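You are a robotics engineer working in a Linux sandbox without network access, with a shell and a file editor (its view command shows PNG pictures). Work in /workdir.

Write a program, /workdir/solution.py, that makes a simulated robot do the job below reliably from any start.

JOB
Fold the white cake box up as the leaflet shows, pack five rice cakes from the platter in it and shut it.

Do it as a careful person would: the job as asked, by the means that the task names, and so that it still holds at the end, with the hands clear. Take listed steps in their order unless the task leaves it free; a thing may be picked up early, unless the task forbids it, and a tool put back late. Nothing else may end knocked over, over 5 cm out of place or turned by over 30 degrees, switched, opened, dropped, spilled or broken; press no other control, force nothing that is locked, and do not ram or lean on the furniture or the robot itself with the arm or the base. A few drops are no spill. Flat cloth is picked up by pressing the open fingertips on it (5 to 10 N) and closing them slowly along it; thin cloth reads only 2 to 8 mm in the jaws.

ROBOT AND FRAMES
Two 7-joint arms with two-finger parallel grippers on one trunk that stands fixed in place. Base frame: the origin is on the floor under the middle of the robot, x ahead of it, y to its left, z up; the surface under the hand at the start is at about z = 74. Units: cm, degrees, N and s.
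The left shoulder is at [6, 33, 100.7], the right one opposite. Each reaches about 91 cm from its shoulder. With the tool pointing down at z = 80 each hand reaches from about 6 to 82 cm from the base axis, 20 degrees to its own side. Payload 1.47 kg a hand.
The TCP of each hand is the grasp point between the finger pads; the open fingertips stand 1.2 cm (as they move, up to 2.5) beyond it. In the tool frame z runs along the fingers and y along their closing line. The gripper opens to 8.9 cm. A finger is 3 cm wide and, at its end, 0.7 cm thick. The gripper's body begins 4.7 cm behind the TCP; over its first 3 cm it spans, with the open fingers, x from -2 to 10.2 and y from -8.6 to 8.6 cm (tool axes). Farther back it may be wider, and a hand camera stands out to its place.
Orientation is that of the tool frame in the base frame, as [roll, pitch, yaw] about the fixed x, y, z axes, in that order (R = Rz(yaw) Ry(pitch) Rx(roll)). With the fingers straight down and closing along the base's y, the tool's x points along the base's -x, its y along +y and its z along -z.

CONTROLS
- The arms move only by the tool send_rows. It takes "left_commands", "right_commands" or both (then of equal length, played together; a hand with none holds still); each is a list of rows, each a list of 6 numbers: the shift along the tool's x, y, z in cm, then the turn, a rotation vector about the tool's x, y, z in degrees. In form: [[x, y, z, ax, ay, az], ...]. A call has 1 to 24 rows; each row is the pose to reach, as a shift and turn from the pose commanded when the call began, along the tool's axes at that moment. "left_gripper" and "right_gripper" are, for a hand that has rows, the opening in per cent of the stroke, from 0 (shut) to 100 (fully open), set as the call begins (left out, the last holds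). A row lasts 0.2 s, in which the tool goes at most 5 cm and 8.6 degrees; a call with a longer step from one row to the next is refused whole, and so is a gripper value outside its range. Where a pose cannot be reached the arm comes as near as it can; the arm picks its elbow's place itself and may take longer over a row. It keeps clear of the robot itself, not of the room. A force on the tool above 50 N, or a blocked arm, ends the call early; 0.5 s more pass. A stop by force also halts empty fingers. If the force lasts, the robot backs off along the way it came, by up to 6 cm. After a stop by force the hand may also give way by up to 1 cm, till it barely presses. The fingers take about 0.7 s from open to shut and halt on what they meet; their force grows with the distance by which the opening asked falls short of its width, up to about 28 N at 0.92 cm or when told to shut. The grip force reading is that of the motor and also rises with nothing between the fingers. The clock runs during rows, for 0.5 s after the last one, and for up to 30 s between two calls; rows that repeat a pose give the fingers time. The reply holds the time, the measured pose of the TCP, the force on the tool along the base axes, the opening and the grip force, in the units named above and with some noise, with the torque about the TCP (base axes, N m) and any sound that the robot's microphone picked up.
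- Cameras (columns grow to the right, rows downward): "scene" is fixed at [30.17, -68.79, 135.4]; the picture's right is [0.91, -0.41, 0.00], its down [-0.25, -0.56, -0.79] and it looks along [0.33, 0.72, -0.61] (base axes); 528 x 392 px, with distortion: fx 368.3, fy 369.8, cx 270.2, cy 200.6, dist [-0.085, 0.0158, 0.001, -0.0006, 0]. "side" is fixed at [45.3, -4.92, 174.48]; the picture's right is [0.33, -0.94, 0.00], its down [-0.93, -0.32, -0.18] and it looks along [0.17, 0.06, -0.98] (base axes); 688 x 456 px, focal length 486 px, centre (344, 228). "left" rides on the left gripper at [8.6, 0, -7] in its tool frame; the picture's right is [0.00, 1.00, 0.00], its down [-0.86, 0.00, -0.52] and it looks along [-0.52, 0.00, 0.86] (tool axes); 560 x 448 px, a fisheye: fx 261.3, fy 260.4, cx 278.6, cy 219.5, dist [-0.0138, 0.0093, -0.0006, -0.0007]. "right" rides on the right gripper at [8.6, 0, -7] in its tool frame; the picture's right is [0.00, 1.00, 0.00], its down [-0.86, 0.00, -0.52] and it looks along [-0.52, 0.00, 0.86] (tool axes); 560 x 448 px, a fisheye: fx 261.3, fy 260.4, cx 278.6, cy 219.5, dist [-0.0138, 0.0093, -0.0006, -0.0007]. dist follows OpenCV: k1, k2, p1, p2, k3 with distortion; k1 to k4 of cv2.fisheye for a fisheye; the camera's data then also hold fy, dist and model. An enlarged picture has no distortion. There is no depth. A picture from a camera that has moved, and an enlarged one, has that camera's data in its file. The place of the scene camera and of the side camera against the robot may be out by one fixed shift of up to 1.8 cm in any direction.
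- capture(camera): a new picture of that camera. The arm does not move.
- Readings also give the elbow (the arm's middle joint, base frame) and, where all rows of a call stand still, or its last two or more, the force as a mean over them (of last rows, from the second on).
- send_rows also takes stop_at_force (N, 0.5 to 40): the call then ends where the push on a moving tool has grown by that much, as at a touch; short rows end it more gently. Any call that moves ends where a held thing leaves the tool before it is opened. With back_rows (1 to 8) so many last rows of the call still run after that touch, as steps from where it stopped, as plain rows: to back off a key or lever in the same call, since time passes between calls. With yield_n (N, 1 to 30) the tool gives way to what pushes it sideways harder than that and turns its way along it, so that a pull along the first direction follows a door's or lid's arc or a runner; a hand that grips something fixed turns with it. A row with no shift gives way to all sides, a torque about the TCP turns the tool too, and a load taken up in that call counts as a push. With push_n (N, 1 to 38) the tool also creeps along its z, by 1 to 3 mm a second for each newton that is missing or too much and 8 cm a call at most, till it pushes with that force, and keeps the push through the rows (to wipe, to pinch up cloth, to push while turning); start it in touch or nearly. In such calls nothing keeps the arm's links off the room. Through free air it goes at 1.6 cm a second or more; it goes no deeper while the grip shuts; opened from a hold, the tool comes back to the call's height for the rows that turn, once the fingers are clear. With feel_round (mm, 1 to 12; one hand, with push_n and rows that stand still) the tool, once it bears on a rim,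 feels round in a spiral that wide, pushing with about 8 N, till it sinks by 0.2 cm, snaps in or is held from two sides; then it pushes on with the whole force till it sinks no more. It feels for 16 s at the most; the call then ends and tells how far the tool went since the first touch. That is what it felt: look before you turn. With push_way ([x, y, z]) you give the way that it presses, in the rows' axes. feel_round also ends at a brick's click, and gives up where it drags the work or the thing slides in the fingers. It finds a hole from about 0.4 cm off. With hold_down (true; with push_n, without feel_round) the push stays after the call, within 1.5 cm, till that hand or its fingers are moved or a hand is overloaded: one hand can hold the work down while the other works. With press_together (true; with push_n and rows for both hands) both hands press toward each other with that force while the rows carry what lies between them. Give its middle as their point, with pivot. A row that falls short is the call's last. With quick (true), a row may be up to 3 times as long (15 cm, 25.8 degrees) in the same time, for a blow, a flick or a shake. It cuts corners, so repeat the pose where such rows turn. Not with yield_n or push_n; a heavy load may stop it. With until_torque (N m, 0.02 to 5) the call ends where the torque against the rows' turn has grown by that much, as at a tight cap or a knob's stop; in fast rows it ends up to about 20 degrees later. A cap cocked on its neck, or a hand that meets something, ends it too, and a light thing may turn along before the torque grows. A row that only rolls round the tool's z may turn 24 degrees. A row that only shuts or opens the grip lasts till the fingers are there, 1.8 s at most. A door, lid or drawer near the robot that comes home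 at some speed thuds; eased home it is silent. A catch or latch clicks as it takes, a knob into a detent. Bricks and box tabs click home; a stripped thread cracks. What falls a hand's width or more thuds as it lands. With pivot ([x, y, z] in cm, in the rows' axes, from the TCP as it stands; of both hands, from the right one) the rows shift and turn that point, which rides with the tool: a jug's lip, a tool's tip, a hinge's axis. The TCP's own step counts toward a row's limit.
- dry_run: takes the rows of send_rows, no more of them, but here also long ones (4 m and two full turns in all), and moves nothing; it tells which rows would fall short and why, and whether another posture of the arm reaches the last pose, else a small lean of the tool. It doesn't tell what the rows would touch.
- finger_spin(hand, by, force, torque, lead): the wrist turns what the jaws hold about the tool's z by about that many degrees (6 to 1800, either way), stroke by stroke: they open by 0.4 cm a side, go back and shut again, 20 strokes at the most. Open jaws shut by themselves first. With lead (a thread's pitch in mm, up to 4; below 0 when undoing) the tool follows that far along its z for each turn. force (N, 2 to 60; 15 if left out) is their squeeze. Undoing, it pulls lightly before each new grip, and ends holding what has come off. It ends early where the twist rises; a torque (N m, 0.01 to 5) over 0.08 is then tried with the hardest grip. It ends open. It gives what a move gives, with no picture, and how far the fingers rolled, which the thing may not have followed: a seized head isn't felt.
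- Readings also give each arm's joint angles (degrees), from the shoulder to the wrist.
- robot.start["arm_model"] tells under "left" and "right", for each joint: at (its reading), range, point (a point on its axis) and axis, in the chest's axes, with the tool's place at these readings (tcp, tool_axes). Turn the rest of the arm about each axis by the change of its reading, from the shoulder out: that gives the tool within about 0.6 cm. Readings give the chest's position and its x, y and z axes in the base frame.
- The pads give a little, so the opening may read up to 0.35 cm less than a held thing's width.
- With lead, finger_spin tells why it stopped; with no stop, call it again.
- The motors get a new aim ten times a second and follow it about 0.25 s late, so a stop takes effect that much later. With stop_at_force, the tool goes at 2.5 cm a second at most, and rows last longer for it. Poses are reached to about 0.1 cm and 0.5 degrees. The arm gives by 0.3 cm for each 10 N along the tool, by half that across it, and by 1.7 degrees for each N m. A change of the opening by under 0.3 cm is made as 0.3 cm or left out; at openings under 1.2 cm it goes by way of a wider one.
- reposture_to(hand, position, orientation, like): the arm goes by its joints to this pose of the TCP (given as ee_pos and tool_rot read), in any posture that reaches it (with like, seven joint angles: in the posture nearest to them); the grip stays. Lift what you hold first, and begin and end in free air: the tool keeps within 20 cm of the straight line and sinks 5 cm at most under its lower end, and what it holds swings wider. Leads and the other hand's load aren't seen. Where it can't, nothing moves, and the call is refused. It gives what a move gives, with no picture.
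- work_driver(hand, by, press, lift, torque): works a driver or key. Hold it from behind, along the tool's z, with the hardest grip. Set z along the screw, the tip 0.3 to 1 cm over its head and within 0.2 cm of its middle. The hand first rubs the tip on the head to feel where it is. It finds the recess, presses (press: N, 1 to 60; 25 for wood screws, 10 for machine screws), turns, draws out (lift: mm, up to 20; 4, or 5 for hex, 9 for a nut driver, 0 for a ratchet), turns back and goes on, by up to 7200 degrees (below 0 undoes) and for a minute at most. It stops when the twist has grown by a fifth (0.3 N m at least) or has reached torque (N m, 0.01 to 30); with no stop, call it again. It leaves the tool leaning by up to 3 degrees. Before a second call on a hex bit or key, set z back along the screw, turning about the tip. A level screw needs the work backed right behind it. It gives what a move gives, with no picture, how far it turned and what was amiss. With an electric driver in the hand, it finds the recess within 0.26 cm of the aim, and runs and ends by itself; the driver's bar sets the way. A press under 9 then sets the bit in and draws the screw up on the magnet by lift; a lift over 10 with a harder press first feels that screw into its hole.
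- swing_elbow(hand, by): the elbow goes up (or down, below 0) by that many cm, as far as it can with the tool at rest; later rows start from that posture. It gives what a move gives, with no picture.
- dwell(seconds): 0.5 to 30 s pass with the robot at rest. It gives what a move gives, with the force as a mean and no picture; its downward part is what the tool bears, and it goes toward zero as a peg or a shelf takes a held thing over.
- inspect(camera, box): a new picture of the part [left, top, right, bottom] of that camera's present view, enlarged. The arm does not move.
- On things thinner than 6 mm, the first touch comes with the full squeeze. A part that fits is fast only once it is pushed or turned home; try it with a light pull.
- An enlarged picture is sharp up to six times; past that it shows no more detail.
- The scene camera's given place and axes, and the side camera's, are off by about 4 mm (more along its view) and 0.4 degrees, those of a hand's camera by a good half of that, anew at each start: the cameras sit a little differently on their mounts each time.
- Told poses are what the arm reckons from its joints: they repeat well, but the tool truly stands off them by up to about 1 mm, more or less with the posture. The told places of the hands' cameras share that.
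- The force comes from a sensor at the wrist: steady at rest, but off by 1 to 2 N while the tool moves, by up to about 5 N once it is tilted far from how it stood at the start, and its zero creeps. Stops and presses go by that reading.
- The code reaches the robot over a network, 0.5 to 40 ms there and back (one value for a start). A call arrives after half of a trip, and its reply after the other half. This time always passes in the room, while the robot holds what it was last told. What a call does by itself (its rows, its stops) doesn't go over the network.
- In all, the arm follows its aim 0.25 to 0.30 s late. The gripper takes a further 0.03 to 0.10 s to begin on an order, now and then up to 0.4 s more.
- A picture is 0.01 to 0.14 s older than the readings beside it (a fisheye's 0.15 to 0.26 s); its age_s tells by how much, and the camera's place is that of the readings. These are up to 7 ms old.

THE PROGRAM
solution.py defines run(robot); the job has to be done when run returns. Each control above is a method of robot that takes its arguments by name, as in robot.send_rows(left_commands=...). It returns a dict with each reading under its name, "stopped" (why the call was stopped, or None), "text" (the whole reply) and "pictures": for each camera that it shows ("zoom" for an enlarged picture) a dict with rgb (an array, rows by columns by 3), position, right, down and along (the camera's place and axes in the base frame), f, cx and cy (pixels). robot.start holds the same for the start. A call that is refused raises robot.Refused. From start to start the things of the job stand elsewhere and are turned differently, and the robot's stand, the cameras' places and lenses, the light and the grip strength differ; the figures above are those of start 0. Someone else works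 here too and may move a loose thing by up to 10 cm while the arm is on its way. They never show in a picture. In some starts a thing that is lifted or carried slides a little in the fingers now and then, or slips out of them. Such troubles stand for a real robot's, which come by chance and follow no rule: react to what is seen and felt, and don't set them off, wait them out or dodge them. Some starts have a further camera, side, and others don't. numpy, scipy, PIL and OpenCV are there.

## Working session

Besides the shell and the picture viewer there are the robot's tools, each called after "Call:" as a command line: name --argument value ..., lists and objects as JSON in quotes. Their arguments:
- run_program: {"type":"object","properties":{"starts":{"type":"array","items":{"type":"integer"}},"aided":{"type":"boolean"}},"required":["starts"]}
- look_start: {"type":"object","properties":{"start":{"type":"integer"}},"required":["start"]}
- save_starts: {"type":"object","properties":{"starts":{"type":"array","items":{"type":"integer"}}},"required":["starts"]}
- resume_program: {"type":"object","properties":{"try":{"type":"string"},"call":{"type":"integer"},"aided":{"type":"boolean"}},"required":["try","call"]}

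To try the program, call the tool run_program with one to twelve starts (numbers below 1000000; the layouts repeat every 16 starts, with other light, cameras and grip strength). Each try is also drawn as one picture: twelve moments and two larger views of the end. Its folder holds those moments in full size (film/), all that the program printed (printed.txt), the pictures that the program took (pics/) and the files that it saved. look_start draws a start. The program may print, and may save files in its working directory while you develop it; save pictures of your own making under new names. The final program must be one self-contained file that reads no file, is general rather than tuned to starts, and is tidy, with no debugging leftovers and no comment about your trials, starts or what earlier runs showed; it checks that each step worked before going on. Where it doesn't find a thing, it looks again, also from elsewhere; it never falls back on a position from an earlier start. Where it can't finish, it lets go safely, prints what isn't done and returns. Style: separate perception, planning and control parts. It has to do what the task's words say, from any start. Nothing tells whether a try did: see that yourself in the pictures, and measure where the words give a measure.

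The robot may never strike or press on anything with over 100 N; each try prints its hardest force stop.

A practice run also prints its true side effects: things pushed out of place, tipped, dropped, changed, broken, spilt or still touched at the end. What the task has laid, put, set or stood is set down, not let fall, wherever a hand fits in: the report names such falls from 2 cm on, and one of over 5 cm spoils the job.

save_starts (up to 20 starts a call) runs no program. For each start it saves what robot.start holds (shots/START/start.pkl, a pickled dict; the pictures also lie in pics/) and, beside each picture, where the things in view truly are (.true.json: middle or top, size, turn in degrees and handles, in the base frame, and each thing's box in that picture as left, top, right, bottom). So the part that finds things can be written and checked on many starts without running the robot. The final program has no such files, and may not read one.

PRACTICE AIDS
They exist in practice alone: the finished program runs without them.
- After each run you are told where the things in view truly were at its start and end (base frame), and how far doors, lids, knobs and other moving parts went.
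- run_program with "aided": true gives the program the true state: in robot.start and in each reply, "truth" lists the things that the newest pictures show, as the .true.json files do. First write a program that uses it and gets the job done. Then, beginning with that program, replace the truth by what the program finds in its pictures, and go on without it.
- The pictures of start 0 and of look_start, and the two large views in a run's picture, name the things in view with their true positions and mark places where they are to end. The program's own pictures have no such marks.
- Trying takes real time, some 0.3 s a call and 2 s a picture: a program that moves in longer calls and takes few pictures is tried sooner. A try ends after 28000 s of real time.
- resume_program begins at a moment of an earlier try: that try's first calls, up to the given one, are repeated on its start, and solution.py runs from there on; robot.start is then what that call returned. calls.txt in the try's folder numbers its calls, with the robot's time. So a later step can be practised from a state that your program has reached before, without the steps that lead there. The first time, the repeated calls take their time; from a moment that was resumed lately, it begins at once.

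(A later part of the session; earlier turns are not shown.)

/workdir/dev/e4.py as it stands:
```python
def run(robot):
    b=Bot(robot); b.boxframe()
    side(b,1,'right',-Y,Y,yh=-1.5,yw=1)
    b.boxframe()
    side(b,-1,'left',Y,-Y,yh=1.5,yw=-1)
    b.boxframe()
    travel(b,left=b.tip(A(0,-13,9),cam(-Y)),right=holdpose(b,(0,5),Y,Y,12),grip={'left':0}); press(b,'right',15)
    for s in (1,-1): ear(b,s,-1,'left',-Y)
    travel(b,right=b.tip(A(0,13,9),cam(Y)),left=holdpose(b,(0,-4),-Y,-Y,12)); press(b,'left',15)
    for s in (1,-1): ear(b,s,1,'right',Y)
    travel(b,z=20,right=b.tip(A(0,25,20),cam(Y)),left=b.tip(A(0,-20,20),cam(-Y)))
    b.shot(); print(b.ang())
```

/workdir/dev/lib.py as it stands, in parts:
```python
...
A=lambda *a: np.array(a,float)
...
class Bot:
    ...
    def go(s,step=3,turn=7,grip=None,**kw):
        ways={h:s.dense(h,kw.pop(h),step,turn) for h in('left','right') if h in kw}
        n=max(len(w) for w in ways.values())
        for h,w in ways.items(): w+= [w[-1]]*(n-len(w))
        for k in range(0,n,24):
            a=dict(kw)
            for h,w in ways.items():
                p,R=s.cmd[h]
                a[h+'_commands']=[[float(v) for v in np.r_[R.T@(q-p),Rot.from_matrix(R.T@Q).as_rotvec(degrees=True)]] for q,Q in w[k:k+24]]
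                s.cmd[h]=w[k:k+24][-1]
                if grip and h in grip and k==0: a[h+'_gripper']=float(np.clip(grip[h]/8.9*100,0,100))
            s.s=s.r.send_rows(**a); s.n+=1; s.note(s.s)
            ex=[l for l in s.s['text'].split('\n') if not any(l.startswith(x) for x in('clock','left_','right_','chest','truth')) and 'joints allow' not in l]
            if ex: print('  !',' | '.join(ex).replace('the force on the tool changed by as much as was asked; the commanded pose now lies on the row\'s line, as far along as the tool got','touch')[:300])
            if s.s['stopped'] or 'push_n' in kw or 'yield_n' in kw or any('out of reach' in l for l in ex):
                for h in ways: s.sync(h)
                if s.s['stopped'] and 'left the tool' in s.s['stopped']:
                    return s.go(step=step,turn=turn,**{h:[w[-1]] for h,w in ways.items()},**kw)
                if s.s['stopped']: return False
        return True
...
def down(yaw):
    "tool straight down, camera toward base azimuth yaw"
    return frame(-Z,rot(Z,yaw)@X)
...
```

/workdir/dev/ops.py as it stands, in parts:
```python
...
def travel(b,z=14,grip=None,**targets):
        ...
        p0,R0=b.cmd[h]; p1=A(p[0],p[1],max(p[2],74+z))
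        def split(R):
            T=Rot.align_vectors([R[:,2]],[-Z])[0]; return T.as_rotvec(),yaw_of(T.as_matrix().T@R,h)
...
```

Call:
run_program --starts '[9]' --aided true

```text
start 9: the program crashed; ended at 2 s after 2 calls; force stops 0; side effects: none; picture: runs/018_start9/film.png
truly, at the start (base frame, cm): white cake box middle [40.9, -18.9, 74.1], turned 170.0 degrees; rice cake middle [55.0, 22.1, 76.1], turned -40.0 degrees; white cake box inside top [40.9, -19.1, 74.3], turned 170.0 degrees; rice cake middle [50.6, 28.9, 76.1], turned 52.0 degrees; rice cake middle [49.9, 15.8, 76.1], turned -107.0 degrees; rice cake middle [42.3, 18.7, 76.1], turned -174.0 degrees; rice cake middle [42.8, 26.8, 76.1], turned 119.0 degrees; white cake box wall top middle [43.2, -5.8, 74.1], turned to -0.0 degrees (shut 90.0, open 0.0); white cake box inner wall middle [43.7, -3.2, 74.1], turned to -0.0 degrees (shut 90.0, open 0.0); white cake box front wall middle [42.7, -8.5, 74.1], turned to -0.0 degrees (shut 90.0, open 0.0); white cake box left front ear middle [53.6, -10.3, 74.1], turned to -0.0 degrees (shut 90.0, open 0.0); platter middle [48.1, 22.5, 74.5], turned -128.0 degrees; white cake box right front ear middle [31.9, -6.4, 74.1], turned to -0.0 degrees (shut 90.0, open 0.0); white cake box left side middle [51.8, -20.8, 74.1], turned to -0.0 degrees (shut 90.0, open 0.0); white cake box right side middle [30.0, -17.0, 74.1], turned to -0.0 degrees (shut 90.0, open 0.0); white cake box back wall middle [39.1, -29.3, 74.1], turned to -0.0 degrees (shut 90.0, open 0.0)
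truly, at the end (base frame, cm): white cake box middle [40.9, -18.9, 74.1], turned 170.0 degrees; rice cake middle [55.0, 22.1, 76.1], turned -40.0 degrees; white cake box inside top [40.9, -19.1, 74.3], turned 170.0 degrees; rice cake middle [50.6, 28.9, 76.1], turned 52.0 degrees; rice cake middle [49.9, 15.8, 76.1], turned -107.0 degrees; rice cake middle [42.3, 18.7, 76.1], turned -174.0 degrees; rice cake middle [42.8, 26.8, 76.1], turned 119.0 degrees; white cake box front wall middle [42.7, -8.5, 74.1], turned to -0.0 degrees (shut 90.0, open 0.0); white cake box wall top middle [43.2, -5.8, 74.1], turned to -0.0 degrees (shut 90.0, open 0.0); white cake box inner wall middle [43.7, -3.2, 74.1], turned to -0.0 degrees (shut 90.0, open 0.0); platter middle [48.1, 22.5, 74.5], turned -128.0 degrees; white cake box right front ear middle [31.9, -6.4, 74.1], turned to -0.0 degrees (shut 90.0, open 0.0); white cake box left front ear middle [53.6, -10.3, 74.1], turned to -0.0 degrees (shut 90.0, open 0.0); white cake box right side middle [30.0, -17.0, 74.1], turned to -0.0 degrees (shut 90.0, open 0.0); white cake box left side middle [51.8, -20.8, 74.1], turned to -0.0 degrees (shut 90.0, open 0.0); white cake box back wall middle [39.1, -29.3, 74.1], turned to -0.0 degrees (shut 90.0, open 0.0)
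truly, parts that move: white cake box wall top turns from 90 (shut) to 0 (open) degrees: -0 at the start, -0 to -0 on the way, -0 at the end; white cake box inner wall turns from 90 (shut) to 0 (open) degrees: -0 at the start, -0 to -0 on the way, -0 at the end; white cake box front wall turns from 90 (shut) to 0 (open) degrees: -0 at the start, -0 to -0 on the way, -0 at the end; white cake box left front ear turns from 90 (shut) to 0 (open) degrees: -0 at the start, -0 to -0 on the way, -0 at the end; white cake box right front ear turns from 90 (shut) to 0 (open) degrees: -0 at the start, -0 to -0 on the way, -0 at the end; white cake box left side turns from 90 (shut) to 0 (open) degrees: -0 at the start, -0 to -0 on the way, -0 at the end; white cake box right side turns from 90 (shut) to 0 (open) degrees: -0 at the start, -0 to -0 on the way, -0 at the end; white cake box back wall turns from 90 (shut) to 0 (open) degrees: -0 at the start, -0 to -0 on the way, -0 at the end
  ! left hand out of reach, approached as far as the arm can: row 8 (row 8: joint 7 at its end (1 is at the shoulder); short by 1.5 cm and 8.0 degrees)
Traceback (most recent call last):
  File "solution.py", line 147, in run
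    side(b,1,'right',-Y,Y,yh=-1.5,yw=1)
    ~~~~^^^^^^^^^^^^^^^^^^^^^^^^^^^^^^^
  File "solution.py", line 126, in side
    travel(b,grip={h:6,o:0},**{h:P(hinge+out*5.8+Z*1),o:holdpose(b,(-s*5,yh),hc,-out,12)})
    ~~~~~~^^^^^^^^^^^^^^^^^^^^^^^^^^^^^^^^^^^^^^^^^^^^^^^^^^^^^^^^^^^^^^^^^^^^^^^^^^^^^^^^
  File "solution.py", line 103, in travel
    b.go(step=4,turn=8.4,grip=grip,**ways)
    ~~~~^^^^^^^^^^^^^^^^^^^^^^^^^^^^^^^^^^
  File "solution.py", line 43, in go
    s.s=s.r.send_rows(**a); s.n+=1; s.note(s.s)
        ~~~~~~~~~~~~~^^^^^
Refused: row 1 steps farther than a row can; nothing moved
```

```bash
cd /workdir && python3 - <<'E'
s=open('dev/ops.py').read()
old=s[s.index("        def split(R):"):s.index("    b.go(step=4,turn=8.4,grip=grip")]
new='''        sh=A(6,33 if h=='left' else -33,0)
        radial=lambda p,t:(lambda v:np.degrees(np.arctan2(v[1],v[0])))(p-sh+Rot.from_rotvec(t).apply(Z)*22)
        def split(p,R):
            T=Rot.align_vectors([R[:,2]],[-Z])[0]; x=T.as_matrix().T@R[:,0]; t=T.as_rotvec()
            return t,(np.degrees(np.arctan2(x[1],x[0]))-radial(p,t)+180)%360-180
        (t0,y0),(t1,y1)=split(p0,R0),split(p1,R)
        j=b.s[h+'_joint angles'][6]*(1 if h=='left' else -1); y0+=360*round((j-y0)/360)
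        n=int(max(abs(y1-y0)/7,np.linalg.norm(p1-p0)/3.5,np.degrees(np.linalg.norm(t1-t0))/4))+1
        ways[h]=[]
        for f in np.arange(1,n+1)/n:
            q,t=p0+(p1-p0)*f,t0+(t1-t0)*f
            ways[h].append((q,Rot.from_rotvec(t).as_matrix()@down(radial(q,t)+y0+(y1-y0)*f)))
        ways[h].append((p,R))
'''
s=s.replace(old,new)
open('dev/ops.py','w').write(s)
s=open('dev/lib.py').read()
s=s.replace("if s.s['stopped']: return False","if s.s['stopped'] or any('out of reach' in l for l in ex): return False")
open('dev/lib.py','w').write(s)
E
dev/mk dev/ops.py dev/e4.py
```

```text
(no output)
```

Call:
run_program --starts '[9]' --aided true

```text
start 9: the program ran to its end; ended at 114 s after 51 calls; force stops 1, the hardest at 52 N; side effects: none; picture: runs/019_start9/film.png
truly, at the start (base frame, cm): white cake box middle [40.9, -18.9, 74.1], turned 170.0 degrees; rice cake middle [55.0, 22.1, 76.1], turned -40.0 degrees; white cake box inside top [40.9, -19.1, 74.3], turned 170.0 degrees; rice cake middle [50.6, 28.9, 76.1], turned 52.0 degrees; rice cake middle [49.9, 15.8, 76.1], turned -107.0 degrees; rice cake middle [42.3, 18.7, 76.1], turned -174.0 degrees; rice cake middle [42.8, 26.8, 76.1], turned 119.0 degrees; white cake box wall top middle [43.2, -5.8, 74.1], turned to -0.0 degrees (shut 90.0, open 0.0); white cake box inner wall middle [43.7, -3.2, 74.1], turned to -0.0 degrees (shut 90.0, open 0.0); white cake box front wall middle [42.7, -8.5, 74.1], turned to -0.0 degrees (shut 90.0, open 0.0); white cake box left front ear middle [53.6, -10.3, 74.1], turned to -0.0 degrees (shut 90.0, open 0.0); platter middle [48.1, 22.5, 74.5], turned -128.0 degrees; white cake box right front ear middle [31.9, -6.4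, 74.1], turned to -0.0 degrees (shut 90.0, open 0.0); white cake box left side middle [51.8, -20.8, 74.1], turned to -0.0 degrees (shut 90.0, open 0.0); white cake box right side middle [30.0, -17.0, 74.1], turned to -0.0 degrees (shut 90.0, open 0.0); white cake box back wall middle [39.1, -29.3, 74.1], turned to -0.0 degrees (shut 90.0, open 0.0)
truly, at the end (base frame, cm): white cake box middle [41.2, -19.2, 74.1], turned 171.0 degrees; rice cake middle [55.0, 22.1, 76.1], turned -40.0 degrees; white cake box inside top [41.1, -19.3, 74.3], turned 171.0 degrees; rice cake middle [50.6, 28.9, 76.1], turned 52.0 degrees; rice cake middle [49.9, 15.8, 76.1], turned -107.0 degrees; rice cake middle [42.3, 18.7, 76.1], turned -174.0 degrees; rice cake middle [42.8, 26.8, 76.1], turned 119.0 degrees; white cake box inner wall middle [43.8, -3.4, 74.2], turned to 0.0 degrees (shut 90.0, open 0.0); white cake box lid middle [37.8, -39.5, 74.1], turned to 0.0 degrees (shut 90.0, open 0.0); white cake box lid flap middle [36.3, -49.0, 74.2], turned to 0.0 degrees (shut 90.0, open 0.0); white cake box wall top middle [43.3, -6.0, 74.2], turned to 0.0 degrees (shut 90.0, open 0.0); white cake box front wall middle [42.9, -8.7, 74.2], turned to 0.2 degrees (shut 90.0, open 0.0); white cake box right lid wing middle [27.9, -38.2, 74.2], turned to 0.0 degrees (shut 90.0, open 0.0); white cake box left lid wing middle [47.7, -41.5, 74.2], turned to 0.0 degrees (shut 90.0, open 0.0); white cake box right front ear middle [32.0, -6.8, 74.2], turned to 0.1 degrees (shut 90.0, open 0.0); white cake box left front ear middle [53.8, -10.4, 74.2], turned to 0.1 degrees (shut 90.0, open 0.0)
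truly, parts that move: white cake box wall top turns from 90 (shut) to 0 (open) degrees: -0 at the start, -0 to -0 on the way, 0 at the end; white cake box inner wall turns from 90 (shut) to 0 (open) degrees: -0 at the start, -0 to -0 on the way, 0 at the end; white cake box front wall turns from 90 (shut) to 0 (open) degrees: -0 at the start, -0 to 0.2 on the way, 0.2 at the end; white cake box left front ear turns from 90 (shut) to 0 (open) degrees: -0 at the start, -0 to 0.1 on the way, 0.1 at the end; white cake box right front ear turns from 90 (shut) to 0 (open) degrees: -0 at the start, -0 to 0.1 on the way, 0.1 at the end; white cake box left side turns from 90 (shut) to 0 (open) degrees: -0 at the start, -0 to 0.8 on the way, 0.7 at the end; white cake box right side turns from 90 (shut) to 0 (open) degrees: -0 at the start, -0.1 to 1.2 on the way, 1.1 at the end; white cake box back wall turns from 90 (shut) to 0 (open) degrees: -0 at the start, -0 to 0.3 on the way, 0 at the end
 hand out of reach, approached as far as the arm can: row 18 (row 18: the arm is stretched; short by 0.6 cm and 0.0 degrees)
[18] lifted [-0.1 -0.  -0.1] left side=-0 box [40.9, -19.2, 74.2] 171.0 tilt 0
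  ! left hand out of reach, approached as far as the arm can: row 5 (row 5: the arm is stretched; short by 0.5 cm and 0.0 degrees)
[19] rest [-0.1  0.2 -0.1] left side=-0 box [40.9, -19.2, 74.2] 171.0 tilt 0
[21] 90 [0.1 0.1 0.1] left side=-0 box [40.9, -19.2, 74.2] 171.0 tilt 0
[22] over [-0.2 -0.  -0.3] left side=-0 box [40.9, -19.2, 74.2] 171.0 tilt 0
[23] rest [ 0.   0.  -0.3] left side=-0 box [40.9, -19.2, 74.2] 171.0 tilt 0
  ! stops so far: 1, the hardest at 52 N | stopped in row 21 (right hand): the force on the tool passed its limit at 52 N (the readings are from after the stop); the commanded pose is now the measured one
  ! stops so far: 1, the hardest at 52 N
  ! stops so far: 1, the hardest at 52 N
  ! stops so far: 1, the hardest at 52 N
[30] over [-0.1 -0.2 -0.1] right front ear=0 right side=1 box [41.1, -19.0, 74.1] 171.0 tilt 0
  ! stops so far: 1, the hardest at 52 N
[31] rest [ 0.  -0.3 -0.3] right front ear=0 right side=1 box [41.1, -19.0, 74.1] 171.0 tilt 0
  ! stops so far: 1, the hardest at 52 N
  ! stops so far: 1, the hardest at 52 N
  ! stops so far: 1, the hardest at 52 N
[35] over [-0.2 -0.4 -0.2] left front ear=0 left side=1 box [41.1, -19.0, 74.1] 171.0 tilt 0
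  ! stops so far: 1, the hardest at 52 N
[36] rest [ 0.1 -0.3 -0.3] left front ear=0 left side=1 box [41.1, -19.0, 74.1] 171.0 tilt 0
  ! stops so far: 1, the hardest at 52 N
  ! stops so far: 1, the hardest at 52 N
  ! stops so far: 1, the hardest at 52 N
  ! stops so far: 1, the hardest at 52 N
  ! stops so far: 1, the hardest at 52 N
[42] over [0.2 0.1 0.3] right side=1 right back ear=1 box [41.2, -19.2, 74.1] 171.0 tilt 0
  ! stops so far: 1, the hardest at 52 N
[43] rest [0.1 0.1 0.1] right side=1 right back ear=1 box [41.2, -19.2, 74.1] 171.0 tilt 0
  ! stops so far: 1, the hardest at 52 N
  ! stops so far: 1, the hardest at 52 N
  ! stops so far: 1, the hardest at 52 N
[47] over [-0.2 -0.1  0.1] left side=1 left back ear=1 box [41.2, -19.2, 74.1] 171.0 tilt 0
  ! stops so far: 1, the hardest at 52 N
[48] rest [-0.1  0.1  0.2] left side=1 left back ear=1 box [41.2, -19.2, 74.1] 171.0 tilt 0
  ! stops so far: 1, the hardest at 52 N
  ! stops so far: 1, the hardest at 52 N
left side=1 right side=1 right back ear=1 left back ear=1 box [41.2, -19.2, 74.1] 171.0 tilt 0
```

```bash
cd /workdir && head -16 runs/019_start9/printed.txt | cut -c1-220
```

```text
  ! left hand out of reach, approached as far as the arm can: row 12 (row 12: the arm would meet the other arm; short by 1.3 cm and 2.0 degrees)
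[7] lifted [ 0.3 -0.   0.1] right side=-0 box [42.1, -19.2, 74.2] 169.0 tilt 0
[8] rest [ 0.2 -0.1  0.1] right side=-0 box [42.1, -19.2, 74.2] 169.0 tilt 0
  ! right hand out of reach, approached as far as the arm can: row 18 (row 18: joint 7 at its end (1 is at the shoulder); short by 0.5 cm and 1.0 degrees)
[9] 90 [ 0.3 -0.4 -0.2] right side=-0 box [42.1, -19.2, 74.2] 169.0 tilt 0
  ! right hand out of reach, approached as far as the arm can: row 5 (row 5: joint 7 at its end (1 is at the shoulder); short by 0.4 cm and 1.0 degrees)
[10] over [-0.2 -0.   0. ] right side=-0 box [42.1, -19.2, 74.2] 169.0 tilt 0
[11] rest [-0.1  0.4  0. ] right side=-0 box [42.1, -19.2, 74.2] 169.0 tilt 0
  ! left hand out of reach, approached as far as the arm can: row 6 (row 6: the arm is stretched; short by 2.6 cm and 3.0 degrees)
  ! left hand out of reach, approached as far as the arm can: row 18 (row 18: the arm is stretched; short by 0.6 cm and 0.0 degrees)
[18] lifted [-0.1 -0.  -0.1] left side=-0 box [40.9, -19.2, 74.2] 171.0 tilt 0
  ! left hand out of reach, approached as far as the arm can: row 5 (row 5: the arm is stretched; short by 0.5 cm and 0.0 degrees)
[19] rest [-0.1  0.2 -0.1] left side=-0 box [40.9, -19.2, 74.2] 171.0 tilt 0
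[21] 90 [0.1 0.1 0.1] left side=-0 box [40.9, -19.2, 74.2] 171.0 tilt 0
[22] over [-0.2 -0.  -0.3] left side=-0 box [40.9, -19.2, 74.2] 171.0 tilt 0
[23] rest [ 0.   0.  -0.3] left side=-0 box [40.9, -19.2, 74.2] 171.0 tilt 0
```

```bash
cd /workdir; ls; ls dev; cat dev/lib.py; cat dev/ops.py; cat dev/e4.py; cat dev/mk
```

```text
dev
pics
runs
sheet.py
shots
solution.py
start0
cam.py
e1.py
e2.py
e3.py
e4.py
grid.py
lib.py
mk
mont.py
ops.py
rect.py
top.py
import numpy as np, cv2, time
np.set_printoptions(suppress=True,linewidth=200)
from scipy.spatial.transform import Rotation as Rot
from PIL import Image
A=lambda *a: np.array(a,float)
def rot(axis,deg):
    axis=np.asarray(axis,float); return Rot.from_rotvec(axis/np.linalg.norm(axis)*np.radians(deg)).as_matrix()
X,Y,Z=np.eye(3)
def frame(z,x):
    z=np.asarray(z,float);z=z/np.linalg.norm(z);x=np.asarray(x,float);x=x-z*(x@z);x/=np.linalg.norm(x)
    return np.column_stack([x,np.cross(z,x),z])
TIP=lambda w: float(np.interp(w,[0,1.5,3,4.5,6,7.5,8.9],[2.43,2.52,2.5,2.37,2.13,1.77,1.27]))
class Bot:
    def __init__(s,robot):
        s.r=robot; s.s=robot.start; s.cmd={}; s.T={}
        for h in('left','right'): s.sync(h)
        s.note(s.s); s.n=0
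    def note(s,r):
        for t in r.get('truth',[]) or []:
            s.T[t['name'].replace('white cake box','').strip() or 'box']=t
    def pose(s,h): return np.array(s.s[h+'_ee_pos'],float),Rot.from_euler('xyz',s.s[h+'_tool_rot'],degrees=True).as_matrix()
    def sync(s,h): s.cmd[h]=s.pose(h)
    def F(s,h): return np.array(s.s[h+'_wrist_force'])
    def dense(s,h,way,step,turn):
        p,R=s.cmd[h]; out=[]
        for p1,R1 in way:
            w=Rot.from_matrix(R.T@R1).as_rotvec()
            n=max(1,int(np.ceil(max(np.linalg.norm(p1-p)/step,np.degrees(np.linalg.norm(w))/turn)-1e-6)))
            out+=[(p+(p1-p)*(i+1)/n,R@Rot.from_rotvec(w*(i+1)/n).as_matrix()) for i in range(n)]
            p,R=p1,R1
        return out
    def go(s,step=3,turn=7,grip=None,**kw):
        ways={h:s.dense(h,kw.pop(h),step,turn) for h in('left','right') if h in kw}
        n=max(len(w) for w in ways.values())
        for h,w in ways.items(): w+= [w[-1]]*(n-len(w))
        for k in range(0,n,24):
            a=dict(kw)
            for h,w in ways.items():
                p,R=s.cmd[h]
                a[h+'_commands']=[[float(v) for v in np.r_[R.T@(q-p),Rot.from_matrix(R.T@Q).as_rotvec(degrees=True)]] for q,Q in w[k:k+24]]
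                s.cmd[h]=w[k:k+24][-1]
                if grip and h in grip and k==0: a[h+'_gripper']=float(np.clip(grip[h]/8.9*100,0,100))
            s.s=s.r.send_rows(**a); s.n+=1; s.note(s.s)
            ex=[l for l in s.s['text'].split('\n') if not any(l.startswith(x) for x in('clock','left_','right_','chest','truth')) and 'joints allow' not in l]
            if ex: print('  !',' | '.join(ex).replace('the force on the tool changed by as much as was asked; the commanded pose now lies on the row\'s line, as far along as the tool got','touch')[:300])
            if s.s['stopped'] or 'push_n' in kw or 'yield_n' in kw or any('out of reach' in l for l in ex):
                for h in ways: s.sync(h)
                if s.s['stopped'] and 'left the tool' in s.s['stopped']:
                    return s.go(step=step,turn=turn,**{h:[w[-1]] for h,w in ways.items()},**kw)
                if s.s['stopped'] or any('out of reach' in l for l in ex): return False
        return True
    def grip(s,h,w): s.go(grip={h:w},**{h:[s.cmd[h]]})
    def pic(s,cam='scene',box=None):
        r=s.r.inspect(camera=cam,box=[int(v) for v in box]) if box is not None else s.r.capture(camera=cam)
        s.note(r); s.n+=1
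        return list(r['pictures'].values())[0]
    def boxframe(s):
        b=s.T['box']; s.o=A(b['centre'][0],b['centre'][1],74.0); s.B=rot(Z,b['yaw'])
    def W(s,p,R): return s.o+s.B@np.asarray(p,float), s.B@R
    def tip(s,p,R,w=0,dy=0,dx=0):
        return s.W(np.asarray(p,float)-R@A(dx,dy,TIP(w)),R)
    def ang(s,*names):
        return ' '.join(f"{k}={t['now']:.0f}" for k,t in s.T.items() if 'now' in t and (k in names if names else abs(t['now'])>0.6))+' box %s %s tilt %s'%(s.T['box']['centre'],s.T['box']['yaw'],s.T['box']['tilt'])
    def rep(s,h,tag=''):
        p,R=s.pose(h); w=s.s[h+'_gripper_width']
        print(f"[{s.n}] {tag} {h[0]} tcp",np.round(s.B.T@(p-s.o),2),'F',np.round(s.B.T@s.F(h),1),'w',w,s.s[h+'_grasp_force'])
    def shot(s,cam='scene',c=(0,0,3),rad=18):
        P=s.r.start['pictures'].get(cam) if not hasattr(s,'P'+cam) else getattr(s,'P'+cam)
        if P is None:
            P=s.pic(cam); setattr(s,'P'+cam,P)
        v=s.o+s.B@np.array(c,float)-P['position']; d=v@P['along']
        u=P['cx']+P['f']*(v@P['right'])/d; w=P['cy']+P['f']*(v@P['down'])/d; r=P['f']*rad/d
        H,Wd=P['rgb'].shape[:2]
        return s.pic(cam,[max(0,u-r),max(0,w-r*.75),min(Wd,u+r),min(H,w+r*.75)])
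def down(yaw):
    "tool straight down, camera toward base azimuth yaw"
    return frame(-Z,rot(Z,yaw)@X)
def yaw_of(R,h):
    a=np.degrees(np.arctan2(R[1,0],R[0,0]))
    lo=-215 if h=='left' else -150
    return (a-lo)%360+lo
def turnway(b,h,p,yaw,n=None):
    p0,R0=b.cmd[h]; y0=yaw_of(R0,h); n=max(1,int(abs(yaw-y0)/40)+1)
    return [(p0+(p-p0)*(i+1)/n,down(y0+(yaw-y0)*(i+1)/n)) for i in range(n)]
OTHER={'left':'right','right':'left'}
cs=lambda a:(np.cos(np.radians(a)),np.sin(np.radians(a)))
def lean(R,toward,deg):
    "tilt so that the top of the tool leans toward a box direction"
    return rot(np.cross(Z,toward),deg)@R if deg else R
def cam(d): return frame(-Z,d)
def travel(b,z=14,grip=None,**targets):
    "up, turn by the free way, over"
    ups={h:[(A(*b.cmd[h][0][:2],max(b.cmd[h][0][2],74+z)),b.cmd[h][1])] for h in targets}
    if any(ups[h][0][0][2]-b.cmd[h][0][2]>.3 for h in ups): b.go(**ups)
    ways={}
    for h,(p,R) in targets.items():
        p0,R0=b.cmd[h]; p1=A(p[0],p[1],max(p[2],74+z))
        sh=A(6,33 if h=='left' else -33,0)
        radial=lambda p,t:(lambda v:np.degrees(np.arctan2(v[1],v[0])))(p-sh+Rot.from_rotvec(t).apply(Z)*22)
        def split(p,R):
            T=Rot.align_vectors([R[:,2]],[-Z])[0]; x=T.as_matrix().T@R[:,0]; t=T.as_rotvec()
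            return t,(np.degrees(np.arctan2(x[1],x[0]))-radial(p,t)+180)%360-180
        (t0,y0),(t1,y1)=split(p0,R0),split(p1,R)
        j=b.s[h+'_joint angles'][6]*(1 if h=='left' else -1); y0+=360*round((j-y0)/360)
        n=int(max(abs(y1-y0)/7,np.linalg.norm(p1-p0)/3.5,np.degrees(np.linalg.norm(t1-t0))/4))+1
        ways[h]=[]
        for f in np.arange(1,n+1)/n:
            q,t=p0+(p1-p0)*f,t0+(t1-t0)*f
            ways[h].append((q,Rot.from_rotvec(t).as_matrix()@down(radial(q,t)+y0+(y1-y0)*f)))
        ways[h].append((p,R))
    b.go(step=4,turn=8.4,grip=grip,**ways)
def holdpose(b,xy,camdir,toward=None,deg=0,z=.7):
    R=lean(cam(camdir),toward,deg)
    low=max((R@A(sx*1.5,sy*.62,0))[2] for sx in(-1,1) for sy in(-1,1))
    return b.tip(A(xy[0],xy[1],z+low),R)
def press(b,h,n=30):
    R=b.cmd[h][1]
    b.go(push_n=n,hold_down=True,push_way=list(R.T@-Z),**{h:[b.cmd[h]]*5})
def padpose(b,out,camdir,w,tilt):
    R=lean(cam(camdir),out,tilt); sg=np.sign(R[:,1]@out)
    return lambda p:b.tip(p,R,w=w,dy=sg*w/2)
def show(b,h,tag,*names):
    print(f'[{b.n}]',tag,np.round(b.B.T@b.F(h),1),b.ang(*names))
def lift_edge(b,h,P,hinge,out,r,push=1.15,top=45):
    Q=lambda d,z:P(hinge+out*d+Z*z)
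    b.go(step=.5,**{h:[Q(r+.7,-.08)]})
    way=[Q(r+.2,-.1),Q(r-push,-.1),Q(r-push,-.1)]
    for a in range(3,top+1,3):
        c,s=cs(a); way.append(Q((r-push)*c+push*(c-np.cos(np.radians(max(0,a-15))))*-1*0,(r-push*min(1,max(0,a-15)/a))*s))
    b.go(step=.3,**{h:way})
def side(b,s,h,hc,wc,yh=0,yw=0,top=118):
    nm=('right' if s>0 else 'left')+' side'; o=OTHER[h]; out=X*s; hinge=A(s*8.65,yw,0)
    P=padpose(b,out,wc,6,4.5)
    travel(b,grip={h:6,o:0},**{h:P(hinge+out*5.8+Z*1),o:holdpose(b,(-s*5,yh),hc,-out,12)})
    press(b,o)
    lift_edge(b,h,P,hinge,out,4.8); b.pic(h); show(b,h,'lifted',nm)
    Q=lambda d,z:P(hinge+out*d+Z*z)
    b.go(step=.7,**{h:[Q(5.4,2.4),Q(5.4,.5)]}); show(b,h,'rest',nm)
    b.go(step=.5,**{h:[Q(4.8*cs(a)[0]+.1,4.8*cs(a)[1]-1.3) for a in range(24,91,6)]}); show(b,h,'90',nm)
    P=padpose(b,out,wc,3,4.5)
    b.go(step=.4,grip={h:3},**{h:[Q(.1,3.5)]+[Q(3.4*cs(a)[0]+.15*cs(a)[1],.15+3.4*cs(a)[1]) for a in np.linspace(95,top,5)]}); show(b,h,'over',nm)
    b.go(step=.7,**{h:[Q(1,3.5)]}); show(b,h,'rest',nm)
def ear(b,s,e,h,wc,top=108):
    nm=('right' if s>0 else 'left')+(' back' if e>0 else ' front')+' ear'
    R=cam(wc); hinge=A(s*8.65,e*7.85,1.6)
    def Q(a,gap=0):
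        c,n=cs(a); d=A(-s*n,e*c,0); m=A(s*c,e*n,0); t=R.T@m
        sup=max(abs(t[0])*1.55+abs(t[1])*.62,abs(t[0])*.8+abs(t[1])*1.32)
        return b.tip(hinge+d*3.9+m*(.15+sup+gap),R)
    travel(b,z=10,grip={h:0},**{h:Q(0,1)})
    b.go(step=.6,**{h:[Q(a) for a in np.linspace(0,top,13)]}); b.pic(h); show(b,h,'over',nm,nm.split()[0]+' side')
    b.go(step=1,**{h:[Q(top-15),Q(top-35)]}); show(b,h,'rest',nm,nm.split()[0]+' side')
def run(robot):
    b=Bot(robot); b.boxframe()
    side(b,1,'right',-Y,Y,yh=-1.5,yw=1)
    b.boxframe()
    side(b,-1,'left',Y,-Y,yh=1.5,yw=-1)
    b.boxframe()
    travel(b,left=b.tip(A(0,-13,9),cam(-Y)),right=holdpose(b,(0,5),Y,Y,12),grip={'left':0}); press(b,'right',15)
    for s in (1,-1): ear(b,s,-1,'left',-Y)
    travel(b,right=b.tip(A(0,13,9),cam(Y)),left=holdpose(b,(0,-4),-Y,-Y,12)); press(b,'left',15)
    for s in (1,-1): ear(b,s,1,'right',Y)
    travel(b,z=20,right=b.tip(A(0,25,20),cam(Y)),left=b.tip(A(0,-20,20),cam(-Y)))
    b.shot(); print(b.ang())
#!/bin/bash
cd /workdir; cat dev/lib.py "$@" > solution.py
```

```bash
cd /workdir; python3 -c "
import pickle,json
s=pickle.load(open('shots/0/start.pkl','rb'))
print(s.keys())
print(json.dumps(s['arm_model'],indent=0,default=str)[:3000].replace('\n',''))
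print(s['text'][:3000])
"; nproc; free -g; python3 -c "import mujoco" 
```

```text
dict_keys(['stopped', 'text', 'clock', 'left_ee_pos', 'left_tool_rot', 'left_wrist_force', 'left_ft_torque', 'left_gripper_width', 'left_grasp_force', 'left_joint angles', 'left_elbow', 'right_ee_pos', 'right_tool_rot', 'right_wrist_force', 'right_ft_torque', 'right_gripper_width', 'right_grasp_force', 'right_joint angles', 'right_elbow', 'chest position', 'chest axes', 'pictures', 'arm_model'])
{"left": {"at": [29.82,-10.8,-24.57,119.62,-4.81,70.21,-172.82],"range": [[-175.0,175.0],[-116.0,118.0],[-175.0,175.0],[-3.0,181.0],[-175.0,175.0],[-95.0,178.0],[-175.0,175.0]],"point": [[6.0,33.0,0.0],[6.0,33.0,0.0],[1.24,35.73,28.78],[6.39,35.29,29.68],[41.04,31.53,25.39],[41.04,31.53,25.39],[48.59,30.58,15.7]],"axis": [[0.0,0.0,-1.0],[0.4973,0.8676,0.0],[0.1626,-0.0932,-0.9823],[0.098,0.9921,-0.0779],[-0.9339,0.1187,0.3374],[0.1264,0.992,0.001],[-0.0014,-0.0008,1.0]],"slides": [false,false,false,false,false,false,false],"tcp": [48.61,30.59,0.72],"tool_axes": [[-1.0,0.0014,-0.0014],[0.0014,1.0,0.0008],[0.0014,0.0008,-1.0]]},"right": {"at": [16.05,1.99,12.55,105.23,-0.44,72.84,-151.23],"range": [[-175.0,175.0],[-116.0,118.0],[-175.0,175.0],[-3.0,181.0],[-175.0,175.0],[-95.0,178.0],[-175.0,175.0]],"point": [[6.0,-33.0,0.0],[6.0,-33.0,0.0],[6.98,-32.72,29.28],[11.58,-30.21,29.1],[42.31,-13.43,26.4],[42.31,-13.43,26.4],[48.97,-9.78,16.7]],"axis": [[0.0,0.0,1.0],[-0.2765,0.961,0.0],[0.0333,0.0096,0.9994],[-0.4787,0.878,0.0075],[0.8378,0.4593,-0.2951],[-0.4807,0.8769,0.0001],[-0.0002,0.0,-1.0]],"slides": [false,false,false,false,false,false,false],"tcp": [48.97,-9.77,1.72],"tool_axes": [[-1.0,0.0006,0.0002],[0.0006,1.0,0.0],[-0.0002,0.0,-1.0]]}}
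clock: 0.0
left_ee_pos: [48.58, 30.6, 101.43]
left_tool_rot: [180.0, 0.1, 179.9]
left_wrist_force: [0.0, 0.0, 0.0]
left_ft_torque: [0.0, 0.0, 0.0]
left_gripper_width: 8.87
left_grasp_force: 0.0
left_joint angles: [29.8, -10.8, -24.6, 119.6, -4.8, 70.2, -172.8]
left_elbow: [6.4, 35.28, 130.4]
right_ee_pos: [48.95, -9.77, 102.41]
right_tool_rot: [-180.0, 0.0, -180.0]
right_wrist_force: [0.0, 0.0, 0.0]
right_ft_torque: [0.0, 0.0, 0.0]
right_gripper_width: 8.87
right_grasp_force: 0.0
right_joint angles: [16.1, 2.0, 12.6, 105.2, -0.4, 72.8, -151.2]
right_elbow: [11.62, -30.21, 129.79]
chest position: [-0.0, 0.01, 100.69]
chest axes: [[1.0, 0.0004, 0.0], [-0.0004, 1.0, 0.0], [0.0, 0.0, 1.0]]
2
               total        used        free      shared  buff/cache   available
Mem:               3           0           3           0           0           3
Swap:              0           0           0
```

View /workdir/start0/pics/000_scene.png

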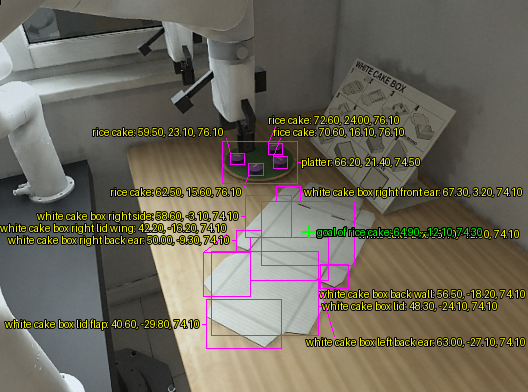

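```bash
cd /workdir; ls runs; ls pics; ls runs/001*/pics runs/002*/pics; python3 -c "
import json
for k in range(16):
    import glob
    f=sorted(glob.glob(f'shots/{k}/pics/*.true.json'))
    T={}
    for g in f:
        for t in json.load(open(g))['things']: T.setdefault(t['name'],t)
    b=T.get('white cake box'); p=T.get('platter')
    print(k,b['centre'],b['yaw'],p['centre'] if p else None,[g.split('_')[-1].split('.')[0] for g in f])
"
```

```text
002_start0
003_start0
004_start4
005_start2
006_start0
007_start2
008_start2
009_start2
010_start2
011_start2
012_start2
013_start2
014_start2
015_start2
016_start2
017_start9
018_start9
019_start9
leaf.png
m.png
sheet_right.png
sheet_scene.png
sheet_side.png
runs/002_start0/pics:
000_left.json
000_left.png
000_right.json
000_right.png
000_scene.json
000_scene.png
000_side.json
000_side.png
001_zoom.json
001_zoom.png
002_zoom.json
002_zoom.png
003_zoom.json
003_zoom.png
004_zoom.json
004_zoom.png
005_zoom.json
005_zoom.png
006_zoom.json
006_zoom.png
007_zoom.json
007_zoom.png
0 [65.1, -12.0, 74.1] 126.0 [66.2, 21.4, 74.5] ['left', 'right', 'scene', 'side']
1 [42.2, -11.7, 74.1] -101.0 [41.9, 23.5, 74.5] ['left', 'right', 'scene', 'side']
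2 [42.6, 0.2, 74.1] -85.0 None ['left', 'right', 'scene', 'side']
3 [60.0, -8.1, 74.1] 156.0 [46.8, 23.5, 74.5] ['left', 'right', 'scene', 'side']
4 [49.0, -1.0, 74.1] -125.0 [49.1, 32.2, 74.5] ['left', 'right', 'scene', 'side']
5 [46.6, -9.8, 74.1] -116.0 [44.9, 27.6, 74.5] ['left', 'right', 'scene', 'side']
6 [53.5, -12.7, 74.1] 116.0 None ['left', 'right', 'scene', 'side']
7 [56.7, -8.0, 74.1] -169.0 [54.0, 22.3, 74.5] ['left', 'right', 'scene', 'side']
8 [60.7, -8.7, 74.1] -156.0 [58.5, 36.2, 74.5] ['left', 'right', 'scene', 'side']
9 [40.9, -18.9, 74.1] 170.0 [48.1, 22.5, 74.5] ['left', 'right', 'scene', 'side']
10 [53.0, 7.4, 74.1] 122.0 None ['left', 'right', 'scene', 'side']
11 [54.3, -5.7, 74.1] 158.0 [48.9, 28.5, 74.5] ['left', 'right', 'scene', 'side']
12 [41.0, -10.8, 74.1] -117.0 [44.7, 24.2, 74.5] ['left', 'right', 'scene', 'side']
13 [50.3, -14.0, 74.1] -126.0 [42.8, 30.5, 74.5] ['left', 'right', 'scene', 'side']
14 [58.2, -13.3, 74.1] -109.0 [55.1, 25.7, 74.5] ['left', 'right', 'scene', 'side']
15 [37.2, -17.7, 74.1] -60.0 None ['left', 'right', 'scene', 'side']ls: cannot access 'runs/001*/pics': No such file or directory
```

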